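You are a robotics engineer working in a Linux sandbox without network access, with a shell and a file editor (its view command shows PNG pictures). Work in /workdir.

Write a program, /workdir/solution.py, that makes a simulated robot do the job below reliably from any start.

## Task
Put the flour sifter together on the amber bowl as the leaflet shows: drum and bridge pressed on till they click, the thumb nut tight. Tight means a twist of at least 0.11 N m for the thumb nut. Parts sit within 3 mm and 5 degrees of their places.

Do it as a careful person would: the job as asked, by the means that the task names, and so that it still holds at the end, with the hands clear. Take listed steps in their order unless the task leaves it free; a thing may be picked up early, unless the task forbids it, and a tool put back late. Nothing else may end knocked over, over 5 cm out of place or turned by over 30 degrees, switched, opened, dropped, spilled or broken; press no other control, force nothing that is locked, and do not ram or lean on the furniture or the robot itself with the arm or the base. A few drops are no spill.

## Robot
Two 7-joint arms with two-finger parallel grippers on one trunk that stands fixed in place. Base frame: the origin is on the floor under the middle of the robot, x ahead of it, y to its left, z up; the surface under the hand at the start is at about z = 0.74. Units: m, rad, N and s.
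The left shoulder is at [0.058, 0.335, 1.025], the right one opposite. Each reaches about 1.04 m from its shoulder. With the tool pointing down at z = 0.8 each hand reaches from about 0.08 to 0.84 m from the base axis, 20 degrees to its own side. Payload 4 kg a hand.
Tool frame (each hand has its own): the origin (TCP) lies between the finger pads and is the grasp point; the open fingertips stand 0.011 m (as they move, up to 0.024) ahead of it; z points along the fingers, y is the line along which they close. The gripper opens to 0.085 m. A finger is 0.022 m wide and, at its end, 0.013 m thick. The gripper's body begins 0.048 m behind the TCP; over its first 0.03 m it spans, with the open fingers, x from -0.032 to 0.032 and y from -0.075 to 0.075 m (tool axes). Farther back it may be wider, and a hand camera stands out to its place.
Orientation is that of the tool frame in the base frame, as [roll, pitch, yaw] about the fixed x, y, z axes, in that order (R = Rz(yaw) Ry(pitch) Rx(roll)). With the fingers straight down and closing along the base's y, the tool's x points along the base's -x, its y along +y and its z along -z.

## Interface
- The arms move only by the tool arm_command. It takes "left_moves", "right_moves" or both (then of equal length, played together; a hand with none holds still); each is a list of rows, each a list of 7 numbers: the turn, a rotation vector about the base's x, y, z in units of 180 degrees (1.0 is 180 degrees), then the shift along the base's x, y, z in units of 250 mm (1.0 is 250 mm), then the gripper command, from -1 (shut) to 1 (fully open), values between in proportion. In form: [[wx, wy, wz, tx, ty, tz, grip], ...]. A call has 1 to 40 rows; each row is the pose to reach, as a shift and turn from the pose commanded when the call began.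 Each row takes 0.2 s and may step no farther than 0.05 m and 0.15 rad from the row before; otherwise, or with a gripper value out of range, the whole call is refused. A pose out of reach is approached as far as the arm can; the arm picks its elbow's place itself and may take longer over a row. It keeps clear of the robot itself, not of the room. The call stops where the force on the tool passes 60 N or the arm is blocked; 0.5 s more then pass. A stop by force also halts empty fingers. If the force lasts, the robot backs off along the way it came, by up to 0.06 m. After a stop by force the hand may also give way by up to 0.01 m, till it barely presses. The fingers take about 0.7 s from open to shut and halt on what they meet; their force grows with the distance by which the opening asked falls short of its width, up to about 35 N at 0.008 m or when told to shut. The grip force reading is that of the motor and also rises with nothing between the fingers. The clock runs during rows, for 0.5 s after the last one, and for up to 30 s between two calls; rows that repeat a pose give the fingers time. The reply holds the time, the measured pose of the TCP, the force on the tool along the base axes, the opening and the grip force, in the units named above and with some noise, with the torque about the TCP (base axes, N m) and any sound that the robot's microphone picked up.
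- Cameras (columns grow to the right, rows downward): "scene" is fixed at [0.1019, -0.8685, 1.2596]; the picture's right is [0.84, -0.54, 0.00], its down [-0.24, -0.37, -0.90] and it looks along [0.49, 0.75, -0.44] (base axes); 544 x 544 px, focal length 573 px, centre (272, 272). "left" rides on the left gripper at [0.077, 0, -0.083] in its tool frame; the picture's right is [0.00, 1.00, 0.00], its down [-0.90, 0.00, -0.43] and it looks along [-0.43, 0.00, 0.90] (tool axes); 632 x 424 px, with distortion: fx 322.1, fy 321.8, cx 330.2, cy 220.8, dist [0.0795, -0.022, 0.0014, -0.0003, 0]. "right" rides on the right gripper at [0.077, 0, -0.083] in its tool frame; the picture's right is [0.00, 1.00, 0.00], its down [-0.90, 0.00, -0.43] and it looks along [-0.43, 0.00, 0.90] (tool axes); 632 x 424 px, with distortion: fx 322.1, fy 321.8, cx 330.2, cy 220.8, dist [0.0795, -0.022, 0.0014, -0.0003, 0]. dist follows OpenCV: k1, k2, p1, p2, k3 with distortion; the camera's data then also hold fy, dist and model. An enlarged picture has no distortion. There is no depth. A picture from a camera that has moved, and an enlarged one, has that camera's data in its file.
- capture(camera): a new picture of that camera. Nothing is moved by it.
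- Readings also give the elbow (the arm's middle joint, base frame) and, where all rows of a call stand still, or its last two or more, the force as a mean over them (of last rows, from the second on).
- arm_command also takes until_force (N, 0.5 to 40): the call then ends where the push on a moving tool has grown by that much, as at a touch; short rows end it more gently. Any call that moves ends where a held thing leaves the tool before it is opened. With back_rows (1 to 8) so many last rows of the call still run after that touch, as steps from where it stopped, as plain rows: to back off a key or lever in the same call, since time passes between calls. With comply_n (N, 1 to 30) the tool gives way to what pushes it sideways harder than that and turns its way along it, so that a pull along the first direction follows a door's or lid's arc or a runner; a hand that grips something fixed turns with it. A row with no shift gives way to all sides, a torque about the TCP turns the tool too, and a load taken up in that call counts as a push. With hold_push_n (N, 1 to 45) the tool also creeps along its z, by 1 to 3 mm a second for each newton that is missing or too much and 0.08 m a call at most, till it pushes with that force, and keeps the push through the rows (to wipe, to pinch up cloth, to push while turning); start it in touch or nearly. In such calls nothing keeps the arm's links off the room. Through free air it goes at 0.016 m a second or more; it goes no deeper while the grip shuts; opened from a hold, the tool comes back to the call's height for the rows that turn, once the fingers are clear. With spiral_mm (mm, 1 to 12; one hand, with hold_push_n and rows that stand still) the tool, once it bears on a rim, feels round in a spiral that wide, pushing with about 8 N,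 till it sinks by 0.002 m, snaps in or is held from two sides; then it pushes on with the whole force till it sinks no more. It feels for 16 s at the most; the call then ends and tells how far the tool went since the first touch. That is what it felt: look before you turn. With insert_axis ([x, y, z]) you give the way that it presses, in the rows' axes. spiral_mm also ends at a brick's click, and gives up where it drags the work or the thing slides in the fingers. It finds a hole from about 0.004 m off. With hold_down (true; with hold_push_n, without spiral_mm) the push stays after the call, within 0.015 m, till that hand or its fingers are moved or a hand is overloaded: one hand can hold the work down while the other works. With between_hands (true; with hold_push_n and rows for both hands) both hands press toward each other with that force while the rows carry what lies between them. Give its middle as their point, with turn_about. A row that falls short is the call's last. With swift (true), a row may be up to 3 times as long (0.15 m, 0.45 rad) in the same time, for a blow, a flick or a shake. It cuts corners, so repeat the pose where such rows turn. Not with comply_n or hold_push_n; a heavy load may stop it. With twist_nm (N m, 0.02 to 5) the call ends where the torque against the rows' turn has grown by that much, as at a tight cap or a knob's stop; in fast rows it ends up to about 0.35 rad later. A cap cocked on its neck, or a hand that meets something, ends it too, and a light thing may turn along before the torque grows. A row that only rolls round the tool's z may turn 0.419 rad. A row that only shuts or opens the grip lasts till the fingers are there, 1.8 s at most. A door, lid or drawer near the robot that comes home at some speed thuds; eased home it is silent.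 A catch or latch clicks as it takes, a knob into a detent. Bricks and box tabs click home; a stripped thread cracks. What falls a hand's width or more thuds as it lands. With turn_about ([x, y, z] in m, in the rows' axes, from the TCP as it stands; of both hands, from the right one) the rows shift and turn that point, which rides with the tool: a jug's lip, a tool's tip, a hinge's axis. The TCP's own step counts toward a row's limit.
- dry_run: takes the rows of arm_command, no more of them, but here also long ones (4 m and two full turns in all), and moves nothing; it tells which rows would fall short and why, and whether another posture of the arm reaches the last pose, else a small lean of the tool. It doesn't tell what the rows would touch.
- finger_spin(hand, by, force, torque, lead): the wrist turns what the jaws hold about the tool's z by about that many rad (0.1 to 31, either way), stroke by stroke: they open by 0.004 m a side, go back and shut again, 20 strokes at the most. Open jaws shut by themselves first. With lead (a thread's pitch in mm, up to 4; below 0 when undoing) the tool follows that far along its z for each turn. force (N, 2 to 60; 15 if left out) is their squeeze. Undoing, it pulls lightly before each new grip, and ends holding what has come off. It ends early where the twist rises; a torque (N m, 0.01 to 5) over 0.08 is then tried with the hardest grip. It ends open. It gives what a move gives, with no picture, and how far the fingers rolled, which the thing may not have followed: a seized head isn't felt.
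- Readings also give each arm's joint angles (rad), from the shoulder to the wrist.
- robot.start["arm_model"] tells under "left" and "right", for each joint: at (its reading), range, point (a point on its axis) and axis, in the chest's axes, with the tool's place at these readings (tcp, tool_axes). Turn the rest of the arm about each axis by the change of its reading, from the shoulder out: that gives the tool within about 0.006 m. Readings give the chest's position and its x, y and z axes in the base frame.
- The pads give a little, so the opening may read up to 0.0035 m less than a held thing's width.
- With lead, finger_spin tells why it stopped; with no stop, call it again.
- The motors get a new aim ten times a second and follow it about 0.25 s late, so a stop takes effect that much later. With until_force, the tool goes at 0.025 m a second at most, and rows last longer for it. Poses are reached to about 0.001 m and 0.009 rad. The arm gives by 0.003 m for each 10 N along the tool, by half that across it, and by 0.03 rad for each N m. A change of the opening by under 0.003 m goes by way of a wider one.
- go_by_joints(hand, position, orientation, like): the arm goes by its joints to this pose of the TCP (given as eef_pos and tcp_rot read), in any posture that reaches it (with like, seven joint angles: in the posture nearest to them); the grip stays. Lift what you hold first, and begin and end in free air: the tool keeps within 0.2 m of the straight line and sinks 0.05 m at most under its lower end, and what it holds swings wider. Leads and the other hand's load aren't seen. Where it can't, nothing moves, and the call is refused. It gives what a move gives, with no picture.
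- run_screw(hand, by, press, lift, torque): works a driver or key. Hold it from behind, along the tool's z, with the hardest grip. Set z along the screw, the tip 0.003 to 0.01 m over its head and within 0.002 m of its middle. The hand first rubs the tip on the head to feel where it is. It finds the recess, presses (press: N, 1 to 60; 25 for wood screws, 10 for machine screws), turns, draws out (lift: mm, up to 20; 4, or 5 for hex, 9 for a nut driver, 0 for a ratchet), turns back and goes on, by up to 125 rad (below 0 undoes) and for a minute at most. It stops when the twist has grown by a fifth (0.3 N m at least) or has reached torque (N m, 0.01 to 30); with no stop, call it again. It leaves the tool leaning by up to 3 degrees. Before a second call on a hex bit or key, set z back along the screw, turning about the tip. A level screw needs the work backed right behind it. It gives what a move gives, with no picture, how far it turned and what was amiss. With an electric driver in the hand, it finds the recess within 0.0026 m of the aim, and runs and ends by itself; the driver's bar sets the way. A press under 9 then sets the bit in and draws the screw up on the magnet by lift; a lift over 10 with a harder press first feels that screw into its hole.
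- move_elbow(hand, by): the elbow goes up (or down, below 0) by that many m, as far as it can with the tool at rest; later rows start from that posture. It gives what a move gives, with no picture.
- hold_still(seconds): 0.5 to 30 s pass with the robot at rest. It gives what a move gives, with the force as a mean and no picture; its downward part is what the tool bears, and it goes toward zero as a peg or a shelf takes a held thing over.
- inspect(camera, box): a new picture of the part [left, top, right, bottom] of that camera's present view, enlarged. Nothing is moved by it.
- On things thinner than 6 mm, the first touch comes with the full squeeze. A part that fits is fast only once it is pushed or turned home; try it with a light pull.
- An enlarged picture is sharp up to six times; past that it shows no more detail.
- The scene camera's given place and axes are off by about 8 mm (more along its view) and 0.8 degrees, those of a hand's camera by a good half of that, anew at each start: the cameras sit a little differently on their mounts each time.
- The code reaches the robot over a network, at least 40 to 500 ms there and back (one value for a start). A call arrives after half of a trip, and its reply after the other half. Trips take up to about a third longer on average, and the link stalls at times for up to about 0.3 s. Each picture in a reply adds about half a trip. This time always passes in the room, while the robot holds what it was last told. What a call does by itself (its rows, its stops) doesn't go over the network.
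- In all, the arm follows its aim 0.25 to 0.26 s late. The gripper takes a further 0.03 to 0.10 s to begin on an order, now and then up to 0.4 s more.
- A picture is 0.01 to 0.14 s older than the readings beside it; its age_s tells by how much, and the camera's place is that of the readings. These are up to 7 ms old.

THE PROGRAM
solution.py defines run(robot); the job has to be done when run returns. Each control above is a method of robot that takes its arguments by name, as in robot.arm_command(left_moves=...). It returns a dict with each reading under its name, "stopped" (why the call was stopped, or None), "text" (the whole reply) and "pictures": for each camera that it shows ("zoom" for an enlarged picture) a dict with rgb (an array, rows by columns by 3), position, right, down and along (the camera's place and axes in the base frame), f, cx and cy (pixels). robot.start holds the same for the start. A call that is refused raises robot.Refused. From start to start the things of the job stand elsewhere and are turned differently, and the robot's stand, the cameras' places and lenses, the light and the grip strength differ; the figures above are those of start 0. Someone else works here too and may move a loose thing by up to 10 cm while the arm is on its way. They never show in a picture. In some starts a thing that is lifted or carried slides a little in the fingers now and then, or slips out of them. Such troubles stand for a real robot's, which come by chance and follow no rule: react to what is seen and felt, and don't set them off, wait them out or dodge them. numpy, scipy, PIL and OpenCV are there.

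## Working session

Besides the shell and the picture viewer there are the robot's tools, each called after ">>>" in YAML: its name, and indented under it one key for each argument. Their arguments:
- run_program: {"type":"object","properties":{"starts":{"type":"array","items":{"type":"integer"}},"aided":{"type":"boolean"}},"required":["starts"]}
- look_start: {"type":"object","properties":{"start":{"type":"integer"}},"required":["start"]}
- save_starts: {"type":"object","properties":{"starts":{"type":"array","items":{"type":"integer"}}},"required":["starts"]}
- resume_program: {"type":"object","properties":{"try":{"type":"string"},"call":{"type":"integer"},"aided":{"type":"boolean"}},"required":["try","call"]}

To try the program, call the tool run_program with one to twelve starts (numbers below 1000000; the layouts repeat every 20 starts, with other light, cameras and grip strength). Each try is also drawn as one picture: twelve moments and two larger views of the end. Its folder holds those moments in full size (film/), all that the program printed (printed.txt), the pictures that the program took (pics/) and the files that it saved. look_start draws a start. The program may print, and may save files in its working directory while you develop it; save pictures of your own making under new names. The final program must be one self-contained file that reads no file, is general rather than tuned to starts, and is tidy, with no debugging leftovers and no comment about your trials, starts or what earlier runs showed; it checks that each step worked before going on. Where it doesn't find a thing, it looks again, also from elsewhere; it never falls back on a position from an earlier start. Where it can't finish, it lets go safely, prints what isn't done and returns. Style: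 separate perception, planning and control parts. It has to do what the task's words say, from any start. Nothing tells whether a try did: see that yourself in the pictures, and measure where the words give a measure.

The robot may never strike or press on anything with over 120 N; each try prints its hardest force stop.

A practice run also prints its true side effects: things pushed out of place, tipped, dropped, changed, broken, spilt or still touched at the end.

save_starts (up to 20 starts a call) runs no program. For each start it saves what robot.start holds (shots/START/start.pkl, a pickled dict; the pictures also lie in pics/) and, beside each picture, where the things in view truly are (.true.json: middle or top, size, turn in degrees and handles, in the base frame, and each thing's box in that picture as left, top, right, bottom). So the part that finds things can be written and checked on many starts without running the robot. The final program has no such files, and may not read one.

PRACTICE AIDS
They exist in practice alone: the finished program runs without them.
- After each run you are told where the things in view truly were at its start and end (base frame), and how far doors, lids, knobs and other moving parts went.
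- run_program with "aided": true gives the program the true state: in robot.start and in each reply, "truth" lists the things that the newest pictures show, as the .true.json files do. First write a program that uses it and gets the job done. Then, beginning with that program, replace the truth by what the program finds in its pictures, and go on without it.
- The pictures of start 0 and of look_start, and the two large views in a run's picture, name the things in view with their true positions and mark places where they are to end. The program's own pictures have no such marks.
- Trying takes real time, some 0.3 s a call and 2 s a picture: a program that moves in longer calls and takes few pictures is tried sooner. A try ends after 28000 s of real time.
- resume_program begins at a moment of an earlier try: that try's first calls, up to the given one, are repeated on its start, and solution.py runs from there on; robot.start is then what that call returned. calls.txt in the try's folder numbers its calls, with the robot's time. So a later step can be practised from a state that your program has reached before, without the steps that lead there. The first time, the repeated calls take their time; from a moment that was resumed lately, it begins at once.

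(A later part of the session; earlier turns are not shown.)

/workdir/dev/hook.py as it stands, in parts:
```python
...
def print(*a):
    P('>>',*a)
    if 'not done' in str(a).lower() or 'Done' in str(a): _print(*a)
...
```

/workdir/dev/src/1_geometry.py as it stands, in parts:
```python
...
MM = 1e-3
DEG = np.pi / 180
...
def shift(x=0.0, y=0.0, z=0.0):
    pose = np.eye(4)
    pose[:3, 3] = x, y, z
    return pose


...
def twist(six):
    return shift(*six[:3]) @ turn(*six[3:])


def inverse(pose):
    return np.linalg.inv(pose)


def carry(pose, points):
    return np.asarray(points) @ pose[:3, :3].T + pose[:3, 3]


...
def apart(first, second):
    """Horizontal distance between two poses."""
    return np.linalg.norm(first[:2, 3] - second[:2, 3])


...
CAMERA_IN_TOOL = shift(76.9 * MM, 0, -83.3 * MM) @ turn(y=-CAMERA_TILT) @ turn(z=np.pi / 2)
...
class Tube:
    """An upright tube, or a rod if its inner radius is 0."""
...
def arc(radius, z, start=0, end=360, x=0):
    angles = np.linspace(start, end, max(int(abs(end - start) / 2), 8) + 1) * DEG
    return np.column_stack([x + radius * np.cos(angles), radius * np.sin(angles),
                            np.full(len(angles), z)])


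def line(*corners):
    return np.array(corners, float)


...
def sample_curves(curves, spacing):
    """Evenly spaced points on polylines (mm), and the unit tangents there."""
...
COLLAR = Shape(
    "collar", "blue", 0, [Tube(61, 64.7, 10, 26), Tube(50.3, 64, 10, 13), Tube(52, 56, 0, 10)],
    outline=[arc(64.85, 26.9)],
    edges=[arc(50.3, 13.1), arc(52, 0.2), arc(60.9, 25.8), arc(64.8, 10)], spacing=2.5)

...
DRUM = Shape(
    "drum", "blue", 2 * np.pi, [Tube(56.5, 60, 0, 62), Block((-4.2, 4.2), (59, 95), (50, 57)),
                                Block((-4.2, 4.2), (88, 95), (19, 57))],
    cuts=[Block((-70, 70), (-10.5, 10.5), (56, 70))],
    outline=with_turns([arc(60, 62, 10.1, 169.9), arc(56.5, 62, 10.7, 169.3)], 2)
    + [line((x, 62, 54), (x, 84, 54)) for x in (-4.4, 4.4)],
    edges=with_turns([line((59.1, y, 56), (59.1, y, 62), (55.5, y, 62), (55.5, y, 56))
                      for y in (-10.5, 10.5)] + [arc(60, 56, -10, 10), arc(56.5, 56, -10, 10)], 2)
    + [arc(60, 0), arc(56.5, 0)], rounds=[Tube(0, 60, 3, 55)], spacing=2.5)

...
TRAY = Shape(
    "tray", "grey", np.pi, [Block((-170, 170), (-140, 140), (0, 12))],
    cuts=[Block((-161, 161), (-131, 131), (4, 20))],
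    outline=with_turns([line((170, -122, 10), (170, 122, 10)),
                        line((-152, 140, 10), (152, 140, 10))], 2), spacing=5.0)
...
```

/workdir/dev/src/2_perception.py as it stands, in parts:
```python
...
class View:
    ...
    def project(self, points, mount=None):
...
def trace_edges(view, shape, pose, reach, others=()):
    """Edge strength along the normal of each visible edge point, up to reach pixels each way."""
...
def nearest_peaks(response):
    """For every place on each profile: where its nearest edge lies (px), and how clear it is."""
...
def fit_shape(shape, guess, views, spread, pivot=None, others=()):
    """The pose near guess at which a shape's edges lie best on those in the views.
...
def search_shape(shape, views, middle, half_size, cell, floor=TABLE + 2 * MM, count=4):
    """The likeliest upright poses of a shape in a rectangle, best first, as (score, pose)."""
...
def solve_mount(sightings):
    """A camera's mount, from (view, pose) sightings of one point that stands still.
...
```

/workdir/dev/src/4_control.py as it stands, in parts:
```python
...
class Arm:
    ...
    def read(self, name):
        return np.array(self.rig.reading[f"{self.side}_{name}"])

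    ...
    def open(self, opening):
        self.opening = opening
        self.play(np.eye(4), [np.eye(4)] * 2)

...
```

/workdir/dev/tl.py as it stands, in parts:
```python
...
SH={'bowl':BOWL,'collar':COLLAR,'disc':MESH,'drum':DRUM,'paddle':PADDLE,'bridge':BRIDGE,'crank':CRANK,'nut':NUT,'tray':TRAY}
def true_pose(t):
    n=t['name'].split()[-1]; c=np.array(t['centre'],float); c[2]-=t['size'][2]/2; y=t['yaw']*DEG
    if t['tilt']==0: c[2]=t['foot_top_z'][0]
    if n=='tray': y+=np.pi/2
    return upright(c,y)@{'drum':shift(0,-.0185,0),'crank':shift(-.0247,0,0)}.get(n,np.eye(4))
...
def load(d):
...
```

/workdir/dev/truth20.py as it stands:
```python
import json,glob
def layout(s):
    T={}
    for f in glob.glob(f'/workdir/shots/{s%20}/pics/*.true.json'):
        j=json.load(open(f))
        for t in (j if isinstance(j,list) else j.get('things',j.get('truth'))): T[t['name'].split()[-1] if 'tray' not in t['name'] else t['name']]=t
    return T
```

>>> run_program:
  starts: [23,25,28,29,32,36,39]
  aided: true

```text
start 23: the program ran to its end; ended at 95 s after 48 calls; force stops 0; side effects: none; picture: runs/012_start23/film.png
truly, at the start (base frame, m): amber bowl middle [0.611, -0.11, 0.77], turned 34.0 degrees; sifter collar middle [0.472, 0.174, 0.757], turned -90.0 degrees; mesh disc middle [0.619, 0.207, 0.754], turned -176.0 degrees; sifter paddle middle [0.628, -0.392, 0.79], turned -173.0 degrees; sifter crank middle [0.628, -0.477, 0.762], turned 3.0 degrees; sifter drum middle [0.417, -0.34, 0.775], turned 76.0 degrees; sifter bridge middle [0.474, 0.32, 0.756], turned 44.0 degrees; thumb nut middle [0.453, -0.485, 0.751], turned 59.0 degrees; drum tray middle [0.544, -0.4, 0.746], turned -87.0 degrees; mesh tray middle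 [0.549, 0.215, 0.746], turned -90.0 degrees; sifter leaflet middle [0.847, -0.094, 0.873], turned -91.0 degrees
truly, at the end (base frame, m): amber bowl middle [0.611, -0.11, 0.77], turned 34.0 degrees; sifter collar middle [0.472, 0.174, 0.757], turned -90.0 degrees; mesh disc middle [0.619, 0.207, 0.754], turned -176.0 degrees; sifter paddle middle [0.628, -0.392, 0.79], turned -173.0 degrees; sifter crank middle [0.628, -0.477, 0.762], turned 3.0 degrees; sifter drum middle [0.417, -0.34, 0.775], turned 76.0 degrees; sifter bridge middle [0.474, 0.32, 0.756], turned 44.0 degrees; thumb nut middle [0.453, -0.485, 0.751], turned 59.0 degrees; drum tray middle [0.544, -0.4, 0.746], turned -87.0 degrees

start 25: the program ran to its end; ended at 106 s after 48 calls; force stops 0; side effects: none; picture: runs/012_start25/film.png
truly, at the start (base frame, m): amber bowl middle [0.467, -0.011, 0.77], turned 177.0 degrees; sifter collar middle [0.346, 0.218, 0.757], turned -141.0 degrees; mesh disc middle [0.53, 0.228, 0.754], turned -87.0 degrees; sifter paddle middle [0.523, -0.301, 0.79], turned 22.0 degrees; sifter crank middle [0.34, -0.415, 0.762], turned 12.0 degrees; sifter drum middle [0.375, -0.306, 0.775], turned 179.0 degrees; sifter bridge middle [0.436, 0.406, 0.757], turned -22.0 degrees; thumb nut middle [0.298, -0.139, 0.747], turned -141.0 degrees; mesh tray middle [0.451, 0.264, 0.746], turned -87.0 degrees; drum tray middle [0.452, -0.333, 0.746], turned -91.0 degrees; sifter leaflet middle [0.744, -0.033, 0.873], turned -89.0 degrees
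truly, at the end (base frame, m): amber bowl middle [0.467, -0.011, 0.77], turned 177.0 degrees; sifter collar middle [0.346, 0.218, 0.757], turned -141.0 degrees; mesh disc middle [0.53, 0.228, 0.754], turned -87.0 degrees; sifter paddle middle [0.523, -0.301, 0.79], turned 22.0 degrees; sifter crank middle [0.34, -0.415, 0.762], turned 12.0 degrees; sifter drum middle [0.375, -0.306, 0.775], turned 179.0 degrees; sifter bridge middle [0.436, 0.406, 0.757], turned -22.0 degrees; thumb nut middle [0.298, -0.139, 0.747], turned -141.0 degrees; drum tray middle [0.452, -0.333, 0.746], turned -91.0 degrees; mesh tray middle [0.451, 0.264, 0.746], turned -87.0 degrees; sifter leaflet middle [0.744, -0.033, 0.873], turned -89.0 degrees

start 28: the program crashed; ended at 18 s after 8 calls; force stops 0; side effects: none; picture: runs/012_start28/film.png
truly, at the start (base frame, m): amber bowl middle [0.388, 0.148, 0.77], turned 76.0 degrees; sifter collar middle [0.38, 0.377, 0.757], turned -89.0 degrees; mesh disc middle [0.547, 0.405, 0.754], turned 6.0 degrees; sifter paddle middle [0.565, 0.029, 0.786], turned -172.0 degrees; sifter crank middle [0.526, -0.298, 0.762], turned 161.0 degrees; sifter drum middle [0.319, -0.193, 0.775], turned 82.0 degrees; sifter bridge middle [0.367, 0.537, 0.757], turned 86.0 degrees; thumb nut middle [0.386, -0.297, 0.751], turned -31.0 degrees; mesh tray middle [0.457, 0.418, 0.746], turned -89.0 degrees; drum tray middle [0.442, -0.201, 0.746], turned -90.0 degrees; sifter leaflet middle [0.742, 0.11, 0.873], turned -90.0 degrees
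truly, at the end (base frame, m): amber bowl middle [0.388, 0.148, 0.77], turned 76.0 degrees; sifter collar middle [0.38, 0.377, 0.757], turned -89.0 degrees; mesh disc middle [0.547, 0.405, 0.754], turned 6.0 degrees; sifter paddle middle [0.565, 0.029, 0.786], turned -172.0 degrees; sifter crank middle [0.526, -0.298, 0.762], turned 161.0 degrees; sifter drum middle [0.319, -0.193, 0.775], turned 82.0 degrees; sifter bridge middle [0.367, 0.537, 0.757], turned 86.0 degrees; thumb nut middle [0.386, -0.297, 0.751], turned -31.0 degrees; sifter leaflet middle [0.742, 0.11, 0.873], turned -90.0 degrees; mesh tray middle [0.457, 0.418, 0.746], turned -89.0 degrees; drum tray middle [0.442, -0.201, 0.746], turned -90.0 degrees
Traceback (most recent call last):
  File "solution.py", line 1189, in run
    try: _run(robot)
         ~~~~^^^^^^^
  File "solution.py", line 1144, in run
    job.calibrate(arm,job.sweep(arm))
                      ~~~~~~~~~^^^^^
  File "solution.py", line 957, in sweep
    self.look(arm, (0.48, y * arm.sign, TABLE), 0.44, np.pi, sideways * arm.sign, outward)
    ~~~~~~~~~^^^^^^^^^^^^^^^^^^^^^^^^^^^^^^^^^^^^^^^^^^^^^^^^^^^^^^^^^^^^^^^^^^^^^^^^^^^^^
  File "solution.py", line 952, in look
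    self.travel(arm, choose_view(arm.posture, self.things(), np.asarray(target), *wish, **more))
    ~~~~~~~~~~~^^^^^^^^^^^^^^^^^^^^^^^^^^^^^^^^^^^^^^^^^^^^^^^^^^^^^^^^^^^^^^^^^^^^^^^^^^^^^^^^^
  File "solution.py", line 937, in travel
    self.fly(arm, end)
    ~~~~~~~~^^^^^^^^^^
  File "solution.py", line 945, in fly
    arm.move(*route(arm.pose, end, self.things(), 0.04, 0.11))
    ~~~~~~~~^^^^^^^^^^^^^^^^^^^^^^^^^^^^^^^^^^^^^^^^^^^^^^^^^^
  File "solution.py", line 843, in move
    raise Setback(f"the {self.side} arm fell short of its aim")
<run_path>.Setback: the left arm fell short of its aim

start 29: the program crashed; ended at 21 s after 8 calls; force stops 0; side effects: none; picture: runs/012_start29/film.png
truly, at the start (base frame, m): amber bowl middle [0.454, 0.103, 0.77], turned 140.0 degrees; sifter collar middle [0.296, 0.351, 0.757], turned 45.0 degrees; mesh disc middle [0.479, 0.45, 0.754], turned 11.0 degrees; sifter paddle middle [0.464, -0.18, 0.79], turned 89.0 degrees; sifter crank middle [0.483, -0.28, 0.762], turned 3.0 degrees; sifter drum middle [0.301, -0.242, 0.775], turned 17.0 degrees; sifter bridge middle [0.327, 0.508, 0.755], turned 11.0 degrees; thumb nut middle [0.307, 0.053, 0.747], turned 57.0 degrees; mesh tray middle [0.408, 0.433, 0.746], turned -90.0 degrees; drum tray middle [0.399, -0.204, 0.746], turned -87.0 degrees; sifter leaflet middle [0.693, 0.134, 0.873], turned -89.0 degrees
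truly, at the end (base frame, m): amber bowl middle [0.454, 0.103, 0.77], turned 140.0 degrees; sifter collar middle [0.296, 0.351, 0.757], turned 45.0 degrees; mesh disc middle [0.479, 0.45, 0.754], turned 11.0 degrees; sifter paddle middle [0.464, -0.18, 0.79], turned 89.0 degrees; sifter crank middle [0.483, -0.28, 0.762], turned 3.0 degrees; sifter drum middle [0.301, -0.242, 0.775], turned 17.0 degrees; sifter bridge middle [0.327, 0.508, 0.755], turned 11.0 degrees; thumb nut middle [0.307, 0.053, 0.747], turned 57.0 degrees; sifter leaflet middle [0.693, 0.134, 0.873], turned -89.0 degrees; mesh tray middle [0.408, 0.433, 0.746], turned -90.0 degrees; drum tray middle [0.399, -0.204, 0.746], turned -87.0 degrees
Traceback (most recent call last):
  File "solution.py", line 1189, in run
    try: _run(robot)
         ~~~~^^^^^^^
  File "solution.py", line 1144, in run
    job.calibrate(arm,job.sweep(arm))
                      ~~~~~~~~~^^^^^
  File "solution.py", line 957, in sweep
    self.look(arm, (0.48, y * arm.sign, TABLE), 0.44, np.pi, sideways * arm.sign, outward)
    ~~~~~~~~~^^^^^^^^^^^^^^^^^^^^^^^^^^^^^^^^^^^^^^^^^^^^^^^^^^^^^^^^^^^^^^^^^^^^^^^^^^^^^
  File "solution.py", line 952, in look
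    self.travel(arm, choose_view(arm.posture, self.things(), np.asarray(target), *wish, **more))
    ~~~~~~~~~~~^^^^^^^^^^^^^^^^^^^^^^^^^^^^^^^^^^^^^^^^^^^^^^^^^^^^^^^^^^^^^^^^^^^^^^^^^^^^^^^^^
  File "solution.py", line 937, in travel
    self.fly(arm, end)
    ~~~~~~~~^^^^^^^^^^
  File "solution.py", line 945, in fly
    arm.move(*route(arm.pose, end, self.things(), 0.04, 0.11))
    ~~~~~~~~^^^^^^^^^^^^^^^^^^^^^^^^^^^^^^^^^^^^^^^^^^^^^^^^^^
  File "solution.py", line 843, in move
    raise Setback(f"the {self.side} arm fell short of its aim")
<run_path>.Setback: the left arm fell short of its aim

start 32: the program ran to its end; ended at 99 s after 48 calls; force stops 0; side effects: none; picture: runs/012_start32/film.png
truly, at the start (base frame, m): amber bowl middle [0.365, -0.001, 0.77], turned 96.0 degrees; sifter collar middle [0.56, 0.028, 0.753], turned -91.0 degrees; mesh disc middle [0.399, 0.192, 0.754], turned 57.0 degrees; sifter paddle middle [0.35, -0.142, 0.786], turned -99.0 degrees; sifter crank middle [0.522, -0.105, 0.758], turned 104.0 degrees; sifter drum middle [0.347, -0.319, 0.775], turned 104.0 degrees; sifter bridge middle [0.6, 0.242, 0.756], turned -175.0 degrees; thumb nut middle [0.602, -0.552, 0.747], turned 180.0 degrees; sifter leaflet middle [0.742, -0.04, 0.873], turned -90.0 degrees; mesh tray middle [0.46, 0.265, 0.746], turned -90.0 degrees; drum tray middle [0.46, -0.345, 0.746], turned -90.0 degrees
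truly, at the end (base frame, m): amber bowl middle [0.365, -0.001, 0.77], turned 96.0 degrees; sifter collar middle [0.56, 0.028, 0.753], turned -91.0 degrees; mesh disc middle [0.399, 0.192, 0.754], turned 57.0 degrees; sifter paddle middle [0.35, -0.142, 0.786], turned -99.0 degrees; sifter crank middle [0.522, -0.105, 0.758], turned 104.0 degrees; sifter drum middle [0.347, -0.319, 0.775], turned 104.0 degrees; sifter bridge middle [0.6, 0.242, 0.756], turned -175.0 degrees; thumb nut middle [0.602, -0.552, 0.747], turned 180.0 degrees; sifter leaflet middle [0.742, -0.04, 0.873], turned -90.0 degrees; mesh tray middle [0.46, 0.265, 0.746], turned -90.0 degrees; drum tray middle [0.46, -0.345, 0.746], turned -90.0 degrees

start 36: the program crashed; ended at 19 s after 8 calls; force stops 0; side effects: none; picture: runs/012_start36/film.png
truly, at the start (base frame, m): amber bowl middle [0.637, 0.034, 0.77], turned 37.0 degrees; sifter collar middle [0.505, 0.29, 0.757], turned -59.0 degrees; mesh disc middle [0.697, 0.335, 0.754], turned -179.0 degrees; sifter paddle middle [0.723, -0.283, 0.79], turned -72.0 degrees; sifter crank middle [0.652, -0.386, 0.762], turned -23.0 degrees; sifter drum middle [0.529, -0.251, 0.775], turned -89.0 degrees; sifter bridge middle [0.584, 0.488, 0.755], turned -131.0 degrees; thumb nut middle [0.69, -0.174, 0.751], turned -110.0 degrees; drum tray middle [0.607, -0.296, 0.746], turned -90.0 degrees; mesh tray middle [0.61, 0.315, 0.746], turned -90.0 degrees
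truly, at the end (base frame, m): amber bowl middle [0.637, 0.034, 0.77], turned 37.0 degrees; sifter collar middle [0.505, 0.29, 0.757], turned -59.0 degrees; mesh disc middle [0.697, 0.335, 0.754], turned -179.0 degrees; sifter paddle middle [0.723, -0.283, 0.79], turned -72.0 degrees; sifter crank middle [0.652, -0.386, 0.762], turned -23.0 degrees; sifter drum middle [0.529, -0.251, 0.775], turned -89.0 degrees; sifter bridge middle [0.584, 0.488, 0.755], turned -131.0 degrees; thumb nut middle [0.69, -0.174, 0.751], turned -110.0 degrees; mesh tray middle [0.61, 0.315, 0.746], turned -90.0 degrees; drum tray middle [0.607, -0.296, 0.746], turned -90.0 degrees
Traceback (most recent call last):
  File "solution.py", line 1189, in run
    try: _run(robot)
         ~~~~^^^^^^^
  File "solution.py", line 1144, in run
    job.calibrate(arm,job.sweep(arm))
                      ~~~~~~~~~^^^^^
  File "solution.py", line 957, in sweep
    self.look(arm, (0.48, y * arm.sign, TABLE), 0.44, np.pi, sideways * arm.sign, outward)
    ~~~~~~~~~^^^^^^^^^^^^^^^^^^^^^^^^^^^^^^^^^^^^^^^^^^^^^^^^^^^^^^^^^^^^^^^^^^^^^^^^^^^^^
  File "solution.py", line 952, in look
    self.travel(arm, choose_view(arm.posture, self.things(), np.asarray(target), *wish, **more))
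    ~~~~~~~~~~~^^^^^^^^^^^^^^^^^^^^^^^^^^^^^^^^^^^^^^^^^^^^^^^^^^^^^^^^^^^^^^^^^^^^^^^^^^^^^^^^^
  File "solution.py", line 937, in travel
    self.fly(arm, end)
    ~~~~~~~~^^^^^^^^^^
  File "solution.py", line 945, in fly
    arm.move(*route(arm.pose, end, self.things(), 0.04, 0.11))
    ~~~~~~~~^^^^^^^^^^^^^^^^^^^^^^^^^^^^^^^^^^^^^^^^^^^^^^^^^^
  File "solution.py", line 843, in move
    raise Setback(f"the {self.side} arm fell short of its aim")
<run_path>.Setback: the left arm fell short of its aim

start 39: the program ran to its end; ended at 93 s after 48 calls; force stops 0; side effects: none; picture: runs/012_start39/film.png
truly, at the start (base frame, m): amber bowl middle [0.455, -0.108, 0.77], turned 89.0 degrees; sifter collar middle [0.443, 0.194, 0.757], turned 30.0 degrees; mesh disc middle [0.631, 0.194, 0.754], turned -88.0 degrees; sifter paddle middle [0.631, -0.372, 0.79], turned -18.0 degrees; sifter crank middle [0.702, -0.185, 0.758], turned 79.0 degrees; sifter drum middle [0.466, -0.409, 0.775], turned -20.0 degrees; sifter bridge middle [0.62, 0.309, 0.755], turned 161.0 degrees; thumb nut middle [0.548, -0.597, 0.747], turned 30.0 degrees; mesh tray middle [0.551, 0.232, 0.746], turned -88.0 degrees; drum tray middle [0.56, -0.395, 0.746], turned -90.0 degrees; sifter leaflet middle [0.842, -0.09, 0.873], turned -90.0 degrees
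truly, at the end (base frame, m): amber bowl middle [0.455, -0.108, 0.77], turned 89.0 degrees; sifter collar middle [0.443, 0.194, 0.757], turned 30.0 degrees; mesh disc middle [0.631, 0.194, 0.754], turned -88.0 degrees; sifter paddle middle [0.631, -0.372, 0.79], turned -18.0 degrees; sifter crank middle [0.702, -0.185, 0.758], turned 79.0 degrees; sifter drum middle [0.466, -0.409, 0.775], turned -20.0 degrees; sifter bridge middle [0.62, 0.309, 0.755], turned 161.0 degrees; thumb nut middle [0.548, -0.597, 0.747], turned 30.0 degrees; drum tray middle [0.56, -0.395, 0.746], turned -90.0 degrees
```

```bash
cd /workdir; for s in 28 29 36; do echo $s; cut -c1-260 runs/012_start$s/out.txt | sed 's/arm_co //' | tail -4; done; grep -h calibrated runs/012*/out.txt; sed -i 's/^    try: _run(robot)$/    try: _run(robot)\n    except Exception as e:\n        import traceback; P(traceback.format_exc()); _print("CRASH",repr(e)[:200])/' dev/hook.py; sed -i "s/q7 {r\[h+'_joint angles'\]\[6\]:.2f}\"/q{np.array(r[h+'_joint angles']).round(1)}\"/" dev/hook.py; tail -8 dev/hook.py
```

```text
28
  c3 t12 l 25  p[ 357.8  472.6 1032.2] f[0.1, 0.1, -0.8] w85.3 q7 0.28 
  c4 t12 l 2  p[ 347.5  466.9 1033.1] f[-0.3, -0.5, 0.6] w85.3 q7 0.40 
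  c6 t15 l 7  p[ 519.1  364.3 1077.9] f[-0.1, 0.7, -0.7] w85.3 q7 -0.30 
  c8 t18 l 8  p[ 437.1  163.7 1029. ] f[-0.5, 0.2, 0.7] w85.3 q7 -1.47 | left hand out of reach, approached as far as the arm can: row 7 (row 7: joint 1 at its end (1 is at the shoulder); short by 0.037 m and 0.087 rad)
29
  c3 t12 l 25  p[ 355.1  463.1 1032.1] f[-0.1, 0.3, 0.5] w85.0 q7 -0.40 
  c4 t14 l 2  p[ 346.6  467.1 1033.4] f[0.1, 0.4, -0.3] w85.0 q7 -0.23 
  c6 t17 l 7  p[ 518.4  364.3 1078.2] f[-0.2, -1.1, -0.5] w85.0 q7 -0.43 
  c8 t21 l 8  p[ 438.1  164.9 1027.3] f[0.1, -0.2, 0.0] w85.0 q7 -1.46 | left hand out of reach, approached as far as the arm can: row 7 (row 7: joint 1 at its end (1 is at the shoulder); short by 0.037 m and 0.087 rad)
36
  c3 t12 l 25  p[ 357.   461.  1037.7] f[-0.2, -0.2, -0.9] w85.2 q7 -0.67 
  c4 t13 l 2  p[ 347.   465.5 1033.8] f[0.2, -0.7, 0.5] w85.2 q7 -0.46 
  c6 t16 l 7  p[ 520.   366.3 1077.4] f[-0.3, -0.3, 0.1] w85.2 q7 -0.53 
  c8 t19 l 9  p[ 439.4  163.  1026.8] f[-1.6, -0.5, -0.3] w85.2 q7 -1.45 | left hand out of reach, approached as far as the arm can: row 7 (row 7: joint 1 at its end (1 is at the shoulder); short by 0.005 m and 0.017 rad)
>> calibrated left 2.3274217228141936 [ 2.38 -2.12 -3.75 -0.32  0.17 -0.48] [471.52 174.35 742.15]
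>> calibrated right 0.6543470116780747 [-1.46  0.12  1.04  0.15 -0.27 -0.09] [ 436.09 -344.13  744.04]
>> calibrated left 2.1531691520557117 [-2.4  -3.82 -1.83 -0.35  0.2  -0.32] [345.86 219.18 742.64]
>> calibrated right 2.6154419422378368 [  2.28   1.39 -10.46  -0.26  -0.1   -0.41] [ 375.22 -286.48  743.69]
>> calibrated left 1.8542175866823052 [ 2.37 -0.03  3.66 -0.06  0.17 -0.1 ] [560.68  27.79 737.88]
>> calibrated right 1.579169274536496 [ 3.73 -1.41  4.96 -0.23  0.13 -0.03] [560.4   27.81 737.84]
>> calibrated left 3.0542745599347607 [-1.17 -1.28  5.31 -0.04 -0.2   0.04] [442.23 194.68 742.56]
>> calibrated right 1.113320543034979 [ 0.24  1.16  4.44  0.48 -0.1  -0.05] [ 459.78 -426.62  743.91]
def run(robot):
    for t in robot.start.get('truth') or []: _truth[t['name'].replace('sifter ','').replace('amber ','')]=t
    try: _run(robot)
    except Exception as e:
        import traceback; P(traceback.format_exc()); _print("CRASH",repr(e)[:200])
    finally:
        V={v.id:dict(png=cv2.imencode('.png',v.rgb)[1].tobytes(),stated=v.stated,mount=v.mount,focal=v.focal,centre=v.centre,lens=v.lens,width=v.width,side=v.side,call=v.call,truth=v.truth) for v in _views}
        _pk.dump((V,_log),open('log.pkl','wb'))
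```

```bash
cd /workdir/dev; cat dims.py; python3 - <<'E'
exec(open('/workdir/dev/tl.py').read()); exec(open('/workdir/dev/truth20.py').read())
for k,t in layout(2).items(): print(k,t['size'],t['foot_top_z'],t['centre'])
V,L=load('/workdir/runs/012_start32')
ims=[]
for i in (6,8):
    v=V[i]; f=fit_shape(COLLAR,true_pose(v.truth['collar']),[v],(3,3,3,1,1,0))
    ims.append(cv2.resize(v.rgb,None,fx=1.5,fy=1.5,interpolation=cv2.INTER_CUBIC))
cv2.imwrite('/workdir/pics/m.png',((np.hstack(ims)/255.)**0.6*255).astype(np.uint8)[...,::-1])
E
```

```text
exec(open('/workdir/dev/tl.py').read())
def curve_offsets(S,items,reach=5):
    """items: (view,pose,others)"""
    import copy
    for ci,c in enumerate(list(S.curves)+list(S.rounds)):
        s=copy.copy(S); s.rounds=[]
        if isinstance(c,Tube): s.rounds=[c]; s.points=np.zeros((0,3)); s.tangents=np.zeros((0,3))
        else: s.points,s.tangents=sample_curves([c],S.spacing/2)
        A=[];b=[];n=0
        for v,p,o in items:
            t=trace_edges(v,s,p,reach,o)
            if not t: continue
            w,cl=nearest_peaks(t.response); k=w.shape[1]//2; w=w[:,k];cl=cl[:,k]; n+=len(w)
            loc=carry(inverse(p),t.points)
            if isinstance(c,Tube): e=loc-[c.x,0,0]; e[:,2]=0
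            else:
                tn=s.tangents[np.argmin(((loc[:,None]-s.points)**2).sum(2),1)]
                e=np.cross(tn,[0,0,1.]); cen=np.array([0.05,0,0]) if S.name=='crank' and c[:,0].min()>45 else 0
                e*=np.sign(((loc-cen)*e).sum(1))[:,None]
            e=e/np.maximum(np.linalg.norm(e,axis=1),1e-9)[:,None]
            J=[((v.project(carry(p,loc+1e-4*d))-t.pixels)*t.normals).sum(1)*10 for d in (e,np.array([0,0,1.]))]
            g=cl>.3; A.append(np.array(J).T[g]); b.append(w[g])
        if not A: continue
        A=np.vstack(A);b=np.concatenate(b)
        if len(b)<10: continue
        x=least_squares(lambda x:np.r_[A@x-b,x*.5],[0,0],loss='cauchy',f_scale=.5).x
        d=(f'round r{c.outer*1e3:.1f} z{c.low*1e3:.0f}' if isinstance(c,Tube) else f'{c[0].round(1)}..{len(c)}')
        print(f'   {d:34s} out {x[0]:+.2f} up {x[1]:+.2f}  seen {len(b)/n:.2f} n{n} med {np.median(abs(A@x-b)):.2f}')
if __name__=='__main__':
  D,T,M=pickle.load(open('dev/geo9.pkl','rb'))
  T={k.split()[-1]:v for k,v in T.items()}
  mounts=pickle.load(open('dev/m9.pkl','rb'))
  for n,h in (('collar','left'),('disc','left'),('paddle','right'),('bridge','left'),('crank','right'),('nut','right')):
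    V=[View(D[k][1],mounts[h],0.085) for k in D if k.startswith(n)]
    tp=true_pose(T[n])@shift(z=.0007 if h=='right' else .0001)
    f=fit_shape(SH[n],tp,[v for v in V if v.focal[0]<1500] or V,(2,2,0,0,0,2)); print(n,six(tp,f.pose),round(f.support,2))
    curve_offsets(SH[n],[(v,fit_shape(SH[n],f.pose,[v],(.15,.15,0,0,0,0)).pose,()) for v in V])
bowl [0.12, 0.12, 0.06] [0.74, 0.8] [0.429, -0.078, 0.77]
collar [0.129, 0.129, 0.027] [0.744, 0.771] [0.376, 0.181, 0.757]
disc [0.12, 0.12, 0.021] [0.744, 0.765] [0.54, 0.2, 0.754]
paddle [0.104, 0.104, 0.091] [0.744, 0.835] [0.527, -0.312, 0.79]
crank [0.069, 0.02, 0.037] [0.744, 0.781] [0.4, -0.345, 0.762]
drum [0.12, 0.158, 0.062] [0.744, 0.806] [0.337, -0.459, 0.775]
bridge [0.132, 0.028, 0.022] [0.744, 0.766] [0.536, 0.306, 0.755]
nut [0.026, 0.026, 0.014] [0.744, 0.758] [0.602, -0.507, 0.751]
mesh tray [0.28, 0.34, 0.012] [0.74, 0.752] [0.454, 0.222, 0.746]
leaflet [0.42, 0.193, 0.265] [0.74, 1.005] [0.747, -0.04, 0.873]
drum tray [0.28, 0.34, 0.012] [0.74, 0.752] [0.46, -0.395, 0.746]
```

View /workdir/pics/m.png

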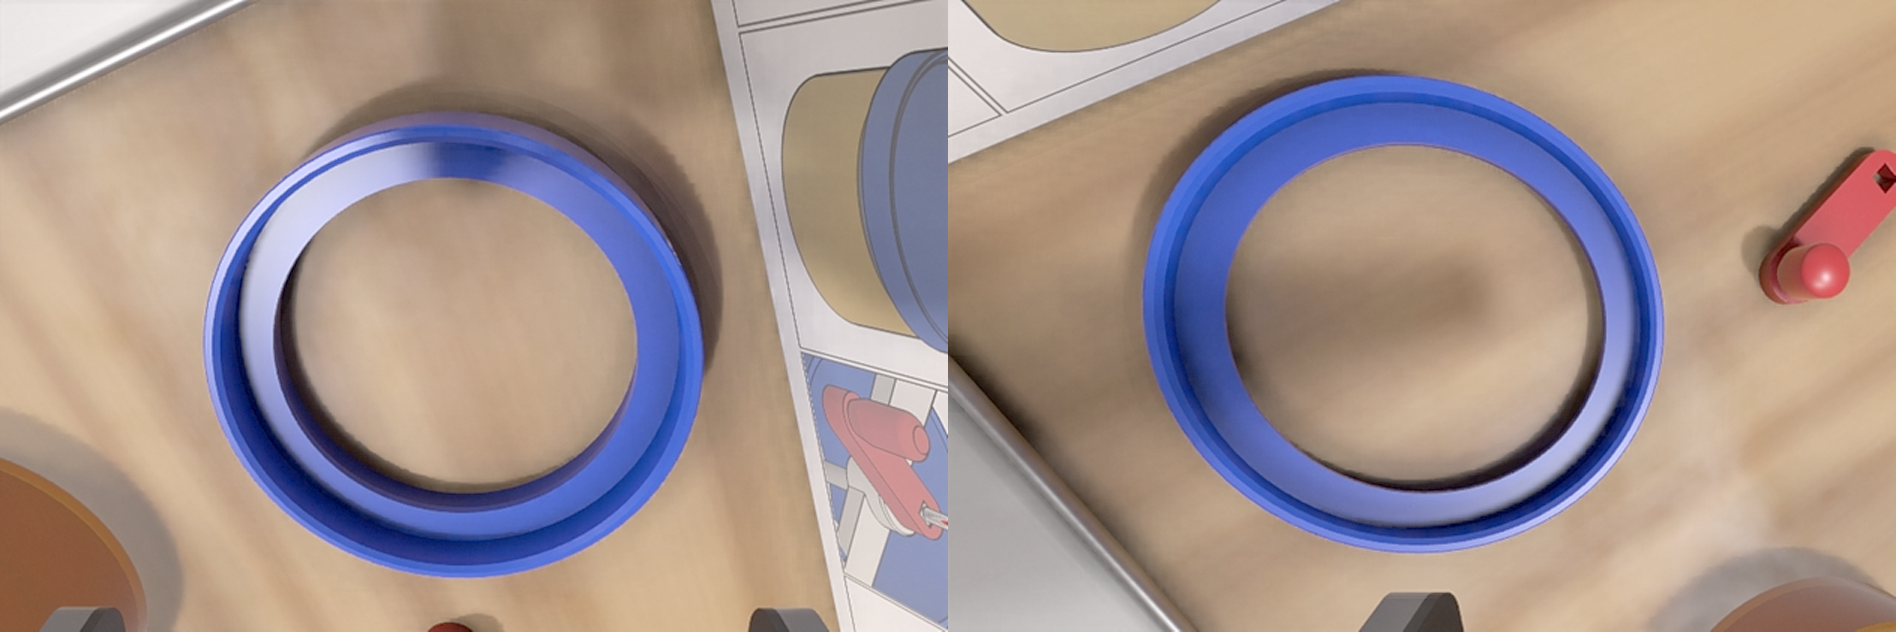

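```bash
cd /workdir/dev; cat > ba.py <<'E'
exec(open('/workdir/dev/tl.py').read())
import copy
def ba(S,items,free_mount=True,free_z=False,reach=4,noise=.3):
    """items: (view,pose,others,mount key,instance key). Linear joint fit of per-curve offsets."""
    curves=list(S.curves)+list(S.rounds); idx={}; pri=[]
    def col(key,n,s):
        if key not in idx: idx[key]=len(pri); pri.extend(np.ones(n)*s)
        return idx[key]
    rows=[]; stat={}
    for v,p,o,mk,ik in items:
        for ci,c in enumerate(curves):
            s=copy.copy(S); s.rounds=[]
            if isinstance(c,Tube): s.rounds=[c]; s.points=np.zeros((0,3)); s.tangents=np.zeros((0,3))
            else: s.points,s.tangents=sample_curves([c],S.spacing)
            t=trace_edges(v,s,p,reach,o)
            if not t: continue
            w,cl=nearest_peaks(t.response); k=w.shape[1]//2; w=w[:,k];cl=cl[:,k]
            loc=carry(inverse(p),t.points)
            if isinstance(c,Tube): e=loc-[c.x,0,0]; e[:,2]=0
            else:
                tn=s.tangents[np.argmin(((loc[:,None]-s.points)**2).sum(2),1)]
                e=np.cross(tn,[0,0,1.]); cen=np.array([0.05,0,0]) if S.name=='crank' and c[:,0].min()>45 else 0
                e*=np.sign(((loc-cen)*e).sum(1))[:,None]
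            e=e/np.maximum(np.linalg.norm(e,axis=1),1e-9)[:,None]
            d=lambda px:((px-t.pixels)*t.normals).sum(1)*10
            U=np.r_[[1e-4]*3,[.1*DEG]*3]
            B=[(col(('c',ci),2,1.),[d(v.project(carry(p,loc+1e-4*x))) for x in (e,np.array([0,0,1.]))]),
               (col(('i',ik),6,[3,3,3 if free_z else .15,.1,.1,2]),[d(v.project(carry(p@twist(x),loc))) for x in np.diag(U)]),
               (col(('v',id(v)),3,noise),[d(v.project(t.points+x)) for x in np.eye(3)*1e-4])]
            if free_mount: B.append((col(('m',mk),6,[3,3,3,.5,.5,.5]),[d(v.project(t.points,v.mount@twist(x))) for x in np.diag(U)]))
            g=cl>.3; stat.setdefault(ci,[]).append(g); rows.append((B,g,w,ci))
    A=np.zeros((sum(r[1].sum() for r in rows),len(pri))); b=[];C=[];n=0
    for B,g,w,ci in rows:
        for c0,J in B: A[n:n+g.sum(),c0:c0+len(J)]=np.array(J).T[g]
        n+=g.sum(); b.append(w[g]); C.append(np.full(g.sum(),ci))
    b=np.concatenate(b); C=np.concatenate(C); x=np.zeros(len(pri))
    for sc in (2,1.5,1,.7,.5,.5,.5):
        W=1/(1+((A@x-b)/sc)**2)/4
        x=np.linalg.solve((A.T*W)@A+np.diag(1/np.square(pri)),(A.T*W)@b)
    for ci,c in enumerate(curves):
        if ci not in stat: continue
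        d=(f'round r{c.outer*1e3:.1f} z{c.low*1e3:.0f}' if isinstance(c,Tube) else f'{c[0].round(1)}..{len(c)}'); k=idx['c',ci]; g=np.concatenate(stat[ci])
        print(f'   {d:30s} out {x[k]:+.2f} up {x[k+1]:+.2f} seen {g.mean():.2f} n{len(g)} med {np.median(abs(A@x-b)[C==ci]) if g.any() else 0:.2f}')
    return {k:x[i:i+6] for k,i in idx.items() if k[0] in 'mi'}
E
cat > t_ba.py <<'E'
exec(open('/workdir/dev/ba.py').read())
for name,S in (('collar',COLLAR),('drum',DRUM)):
    items=[]
    for d in glob.glob('/workdir/runs/01[12]_*'):
        V,L=load(d)
        for k in range(0,len(L),7):
            if L[k]['shape']!=name: continue
            vs=[V[l['views'][0]] for l in L[k:k+7]]; T=true_pose(vs[-1].truth[name]); mid=(0,0,.7*S.level); sg=[]
            for v,l in zip(vs,L[k:k+7]):
                v.mount=np.eye(4); sg.append((v,carry(fit_shape(S,l['fit'][0],[v],(1,1,1,.5,.5,1)).pose,mid)))
            m,pt,w=solve_mount(sg)
            for v in vs: v.mount=m
            print(d[-2:],vs[0].side,(pt-carry(T,mid))/MM,round(w,1))
            for v in vs: v.mount=inverse(v.stated)@shift(z=0)@v.stated@m
            dz=T[2,3]-(pt[2]-mid[2])
            m=inverse(CAMERA_IN_TOOL)@shift(z=-dz)@CAMERA_IN_TOOL@m
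            for v in vs: v.mount=m
            p=fit_shape(S,T,vs,(2,2,0,0,0,2)).pose
            items+=[(v,p,(),(d,k),(d,k)) for v in vs]
    ba(S,items)
E
OMP_NUM_THREADS=1 python3 t_ba.py
```

```text
39 left [-0.77  0.67 -1.41] 3.0
32 left [ 0.67 -0.21 -2.11] 1.9
32 right [ 0.4  -0.19 -2.17] 1.7
23 left [-0.48  0.35 -1.85] 2.3
25 left [-0.15  1.18 -1.32] 2.1
22 left [-0.04  0.37 -1.28] 1.5
   [64.8  0.  26.9]..181          out -0.42 up -0.17 seen 1.00 n6804 med 0.23
   [50.3  0.  13.1]..181          out -0.40 up -0.12 seen 0.99 n5292 med 0.18
   [52.   0.   0.2]..181          out +0.02 up -0.91 seen 0.97 n3257 med 0.69
   [60.9  0.  25.8]..181          out -0.38 up -0.29 seen 1.00 n6426 med 0.14
   [64.8  0.  10. ]..181          out -0.36 up +0.27 seen 0.98 n1063 med 0.19
39 right [ 0.11 -0.24 -0.09] 1.1
23 right [1.13 0.35 0.05] 0.7
25 right [-0.11  1.03 -0.33] 2.6
22 right [ 0.58  0.46 -0.05] 1.2
   [59.1 10.5 62. ]..80           out -0.10 up +0.07 seen 1.00 n1848 med 0.17
   [55.5 10.5 62. ]..80           out -0.03 up +0.05 seen 1.00 n1736 med 0.12
   [-59.1 -10.5  62. ]..80        out -0.09 up +0.26 seen 1.00 n1848 med 0.16
   [-55.5 -10.5  62. ]..80        out -0.02 up +0.02 seen 1.00 n1736 med 0.17
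   [-4.4 62.  54. ]..2            out -0.09 up -0.16 seen 0.99 n152 med 0.47
   [ 4.4 62.  54. ]..2            out -0.19 up -0.39 seen 1.00 n144 med 0.21
   [ 59.1 -10.4  56. ]..11        out -0.05 up -1.62 seen 0.99 n176 med 0.26
   [-59.1  10.4  56. ]..11        out +0.05 up -1.63 seen 1.00 n168 med 0.24
   [60.  0.  0.]..181             out -0.22 up +1.18 seen 0.98 n831 med 0.51
   [56.5  0.   0. ]..181          out +0.17 up +0.73 seen 0.98 n3047 med 0.38
   round r60.0 z3                 out -0.06 up +0.00 seen 0.99 n630 med 0.31
```

```bash
cd /workdir/dev; python3 - <<'E'
s=open('src/1_geometry.py').read()
s=s.replace('''[Tube(61, 64.7, 10, 26), Tube(50.3, 64, 10, 13), Tube(52, 56, 0, 10)],
    outline=[arc(64.85, 26.9)],
    edges=[arc(50.3, 13.1), arc(52, 0.2), arc(60.9, 25.8), arc(64.8, 10)], spacing=2.5)''','''[Tube(60.6, 64.3, 10, 25.5), Tube(50, 64, 10, 13), Tube(50, 56, 1, 10)],
    outline=[arc(64.4, 26.75)],
    edges=[arc(49.95, 13), arc(50, 0.5), arc(60.5, 25.5), arc(64.4, 10.2)], spacing=2.5)''')
s=s.replace("(-10.5, 10.5), (56, 70)","(-10.5, 10.5), (54.4, 70)").replace("line((59.1, y, 56), (59.1, y, 62), (55.5, y, 62), (55.5, y, 56))","line((59.1, y, 55), (59.1, y, 62), (55.5, y, 62), (55.5, y, 55))").replace("[arc(60, 56, -10, 10), arc(56.5, 56, -10, 10)]","[arc(r, 54.4, -10, 10) for r in (56.5, 60)]").replace("[arc(60, 0), arc(56.5, 0)]","[arc(59.9, 1.2), arc(56.6, 0.7)]").replace("[arc(60, 62, 10.1, 169.9)","[arc(59.92, 62, 10.1, 169.9)")
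open('src/1_geometry.py','w').write(s)
E
OMP_NUM_THREADS=1 python3 t_ba.py | head -14
cat > t_search.py <<'E'
exec(open('/workdir/dev/tl.py').read()); exec(open('/workdir/dev/truth20.py').read())
only=sys.argv[1].split(',')
for d in sys.argv[2:]:
    V,L=load(d)
    sv=[V[i] for i in V.raw if V.raw[i]['lens'] is not None][:8]
    if len(sv)<8: continue
    truth=layout(int(d.split('start')[-1].strip('/')))
    print(d[-7:])
    for n,t in truth.items():
        if n.split()[-1] not in only: continue
        S=SH[n.split()[-1]]; T=true_pose(t); t0=time.time()
        f=search_shape(S,sv,(0.52,0),np.array([0.3,0.72]),(3*MM if S.radius>.055 else 2*MM) if S is not TRAY else 4*MM,count=3)
        t1=time.time(); F=[fit_shape(S,p,sv,(2.5,2.5,2,1,1,4)) for s,p in f]
        print(f'  {n:7s} {t1-t0:.1f}+{time.time()-t1:.1f}s',' | '.join(f"{'*' if apart(p,T)<.008 else ' '}{s:.2f} s{g.support:.2f} c{g.colour:.2f} d{apart(g.pose,T)/MM:<3.0f}" for (s,p),g in zip(f,F)))
E
(OMP_NUM_THREADS=1 python3 t_search.py bowl,disc,paddle,bridge,crank,nut ../runs/011_start22 ../runs/012_start2[35] > a.txt &  OMP_NUM_THREADS=1 python3 t_search.py bowl,disc,paddle,bridge,crank,nut ../runs/012_start3[29] > b.txt; wait); cat a.txt b.txt
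```

```text
39 left [-0.73  0.65 -0.25] 1.6
32 left [ 0.8  -0.22 -0.52] 1.1
32 right [ 0.47 -0.06 -0.59] 1.4
23 left [-0.36  0.35 -0.64] 1.0
25 left [0.05 1.14 0.24] 0.7
22 left [ 0.14  0.22 -0.11] 1.2
   [64.4  0.  26.8]..181          out +0.00 up -0.26 seen 1.00 n6762 med 0.21
   [50.  0. 13.]..181             out -0.06 up -0.28 seen 1.00 n5250 med 0.17
   [50.   0.   0.5]..181          out +0.23 up +1.54 seen 0.84 n4386 med 1.44
   [60.5  0.  25.5]..181          out -0.00 up -0.25 seen 1.00 n6384 med 0.11
   [64.4  0.  10.2]..181          out +0.03 up -0.07 seen 0.98 n1056 med 0.17
39 right [ 0.13 -0.23  0.  ] 1.1
23 right [1.16 0.36 0.1 ] 0.7
25 right [-0.07  1.07 -0.26] 2.6
start22
  bowl    0.6+2.5s *0.57 s0.82 c0.88 d1   |  0.12 s0.24 c0.67 d35  |  0.12 s0.71 c0.01 d390
  disc    0.6+2.9s *0.58 s0.90 c1.00 d0   |  0.50 s0.66 c0.33 d157 |  0.36 s0.59 c0.36 d686
  paddle  3.8+2.5s *0.56 s0.85 c0.75 d0   |  0.40 s0.45 c0.46 d370 |  0.36 s0.48 c0.75 d756
  crank   5.3+2.2s *0.54 s0.95 c0.63 d0   |  0.54 s0.74 c0.64 d49  |  0.30 s0.70 c0.17 d380
  bridge  4.2+2.0s *0.56 s0.78 c0.87 d1   |  0.52 s0.56 c0.98 d306 |  0.50 s0.56 c0.92 d261
  nut     1.0+1.3s *0.54 s0.86 c0.82 d0   | *0.30 s0.86 c0.82 d0   | *0.26 s0.87 c0.82 d0  
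start23
  bowl    0.7+2.0s *0.67 s0.86 c0.96 d0   |  0.18 s0.23 c0.86 d31  |  0.14 s0.22 c0.80 d37 
  disc    0.6+2.5s *0.62 s0.88 c1.00 d0   |  0.50 s0.63 c0.53 d150 |  0.43 s0.48 c0.58 d581
  paddle  4.0+3.4s *0.63 s0.89 c0.90 d1   |  0.40 s0.60 c0.81 d81  |  0.36 s0.38 c0.66 d743
  crank   5.4+1.0s *0.64 s0.91 c0.80 d1   |  0.58 s0.76 c0.79 d49  |  0.17 s0.38 c0.20 d408
  bridge  3.7+2.2s *0.52 s0.77 c0.84 d1   |  0.44 s0.54 c0.96 d599 |  0.43 s0.48 c0.55 d371
  nut     1.4+2.8s *0.57 s0.91 c0.71 d1   | *0.29 s0.91 c0.71 d1   | *0.27 s0.91 c0.71 d1  
start25
  bowl    0.7+2.4s *0.60 s0.82 c0.90 d0   |  0.14 s0.22 c0.71 d29  |  0.13 s0.79 c0.00 d290
  disc    0.6+2.8s *0.57 s0.84 c1.00 d0   |  0.52 s0.52 c0.58 d178 |  0.45 s0.45 c0.66 d537
  paddle  4.1+5.0s *0.59 s0.85 c0.85 d1   |  0.38 s0.41 c0.76 d716 |  0.37 s0.43 c0.65 d708
  crank   5.4+2.2s *0.34 s0.75 c0.38 d1   |  0.25 s0.56 c0.33 d38  |  0.22 s0.48 c0.12 d496
  bridge  3.7+4.3s *0.54 s0.91 c0.88 d0   |  0.43 s0.45 c0.76 d871 |  0.42 s0.53 c0.41 d182
  nut     1.2+2.8s *0.48 s0.59 c0.75 d1   | *0.25 s0.59 c0.75 d1   |  0.23 s0.59 c0.75 d1  
start32
  bowl    0.6+2.6s *0.60 s0.78 c0.83 d1   |  0.12 s0.80 c0.00 d314 |  0.12 s0.26 c0.69 d40 
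  disc    0.7+2.8s *0.56 s0.90 c0.98 d1   |  0.47 s0.56 c0.37 d508 |  0.32 s0.41 c0.96 d175
  paddle  3.7+5.1s *0.55 s0.78 c0.56 d0   |  0.42 s0.39 c0.70 d551 |  0.41 s0.39 c0.71 d545
  crank   5.3+2.3s *0.52 s0.91 c0.81 d0   |  0.47 s0.75 c0.79 d50  |  0.25 s0.39 c0.12 d398
  bridge  3.9+2.6s *0.62 s0.84 c0.88 d0   |  0.41 s0.38 c0.80 d959 |  0.41 s0.46 c0.71 d752
  nut     1.0+1.4s *0.51 s0.88 c0.56 d0   |  0.26 s0.89 c0.56 d0   | *0.24 s0.88 c0.56 d0  
start39
  bowl    0.6+2.0s *0.64 s0.74 c0.90 d0   |  0.14 s0.78 c0.00 d319 |  0.13 s0.19 c0.67 d45 
  disc    0.6+2.8s *0.61 s0.88 c1.00 d1   |  0.51 s0.61 c0.50 d186 |  0.37 s0.55 c0.43 d642
  paddle  4.0+4.7s *0.54 s0.81 c0.85 d1   |  0.41 s0.51 c0.68 d744 |  0.41 s0.39 c0.69 d752
  crank   5.2+1.1s *0.45 s0.92 c0.74 d1   |  0.40 s0.75 c0.68 d49  |  0.21 s0.42 c0.36 d74 
  bridge  4.7+2.1s *0.64 s0.88 c0.92 d1   |  0.50 s0.46 c0.58 d231 |  0.43 s0.39 c0.69 d309
  nut     1.2+1.7s *0.50 s0.86 c0.56 d1   |  0.28 s0.86 c0.56 d1   | *0.27 s0.86 c0.56 d1  
```

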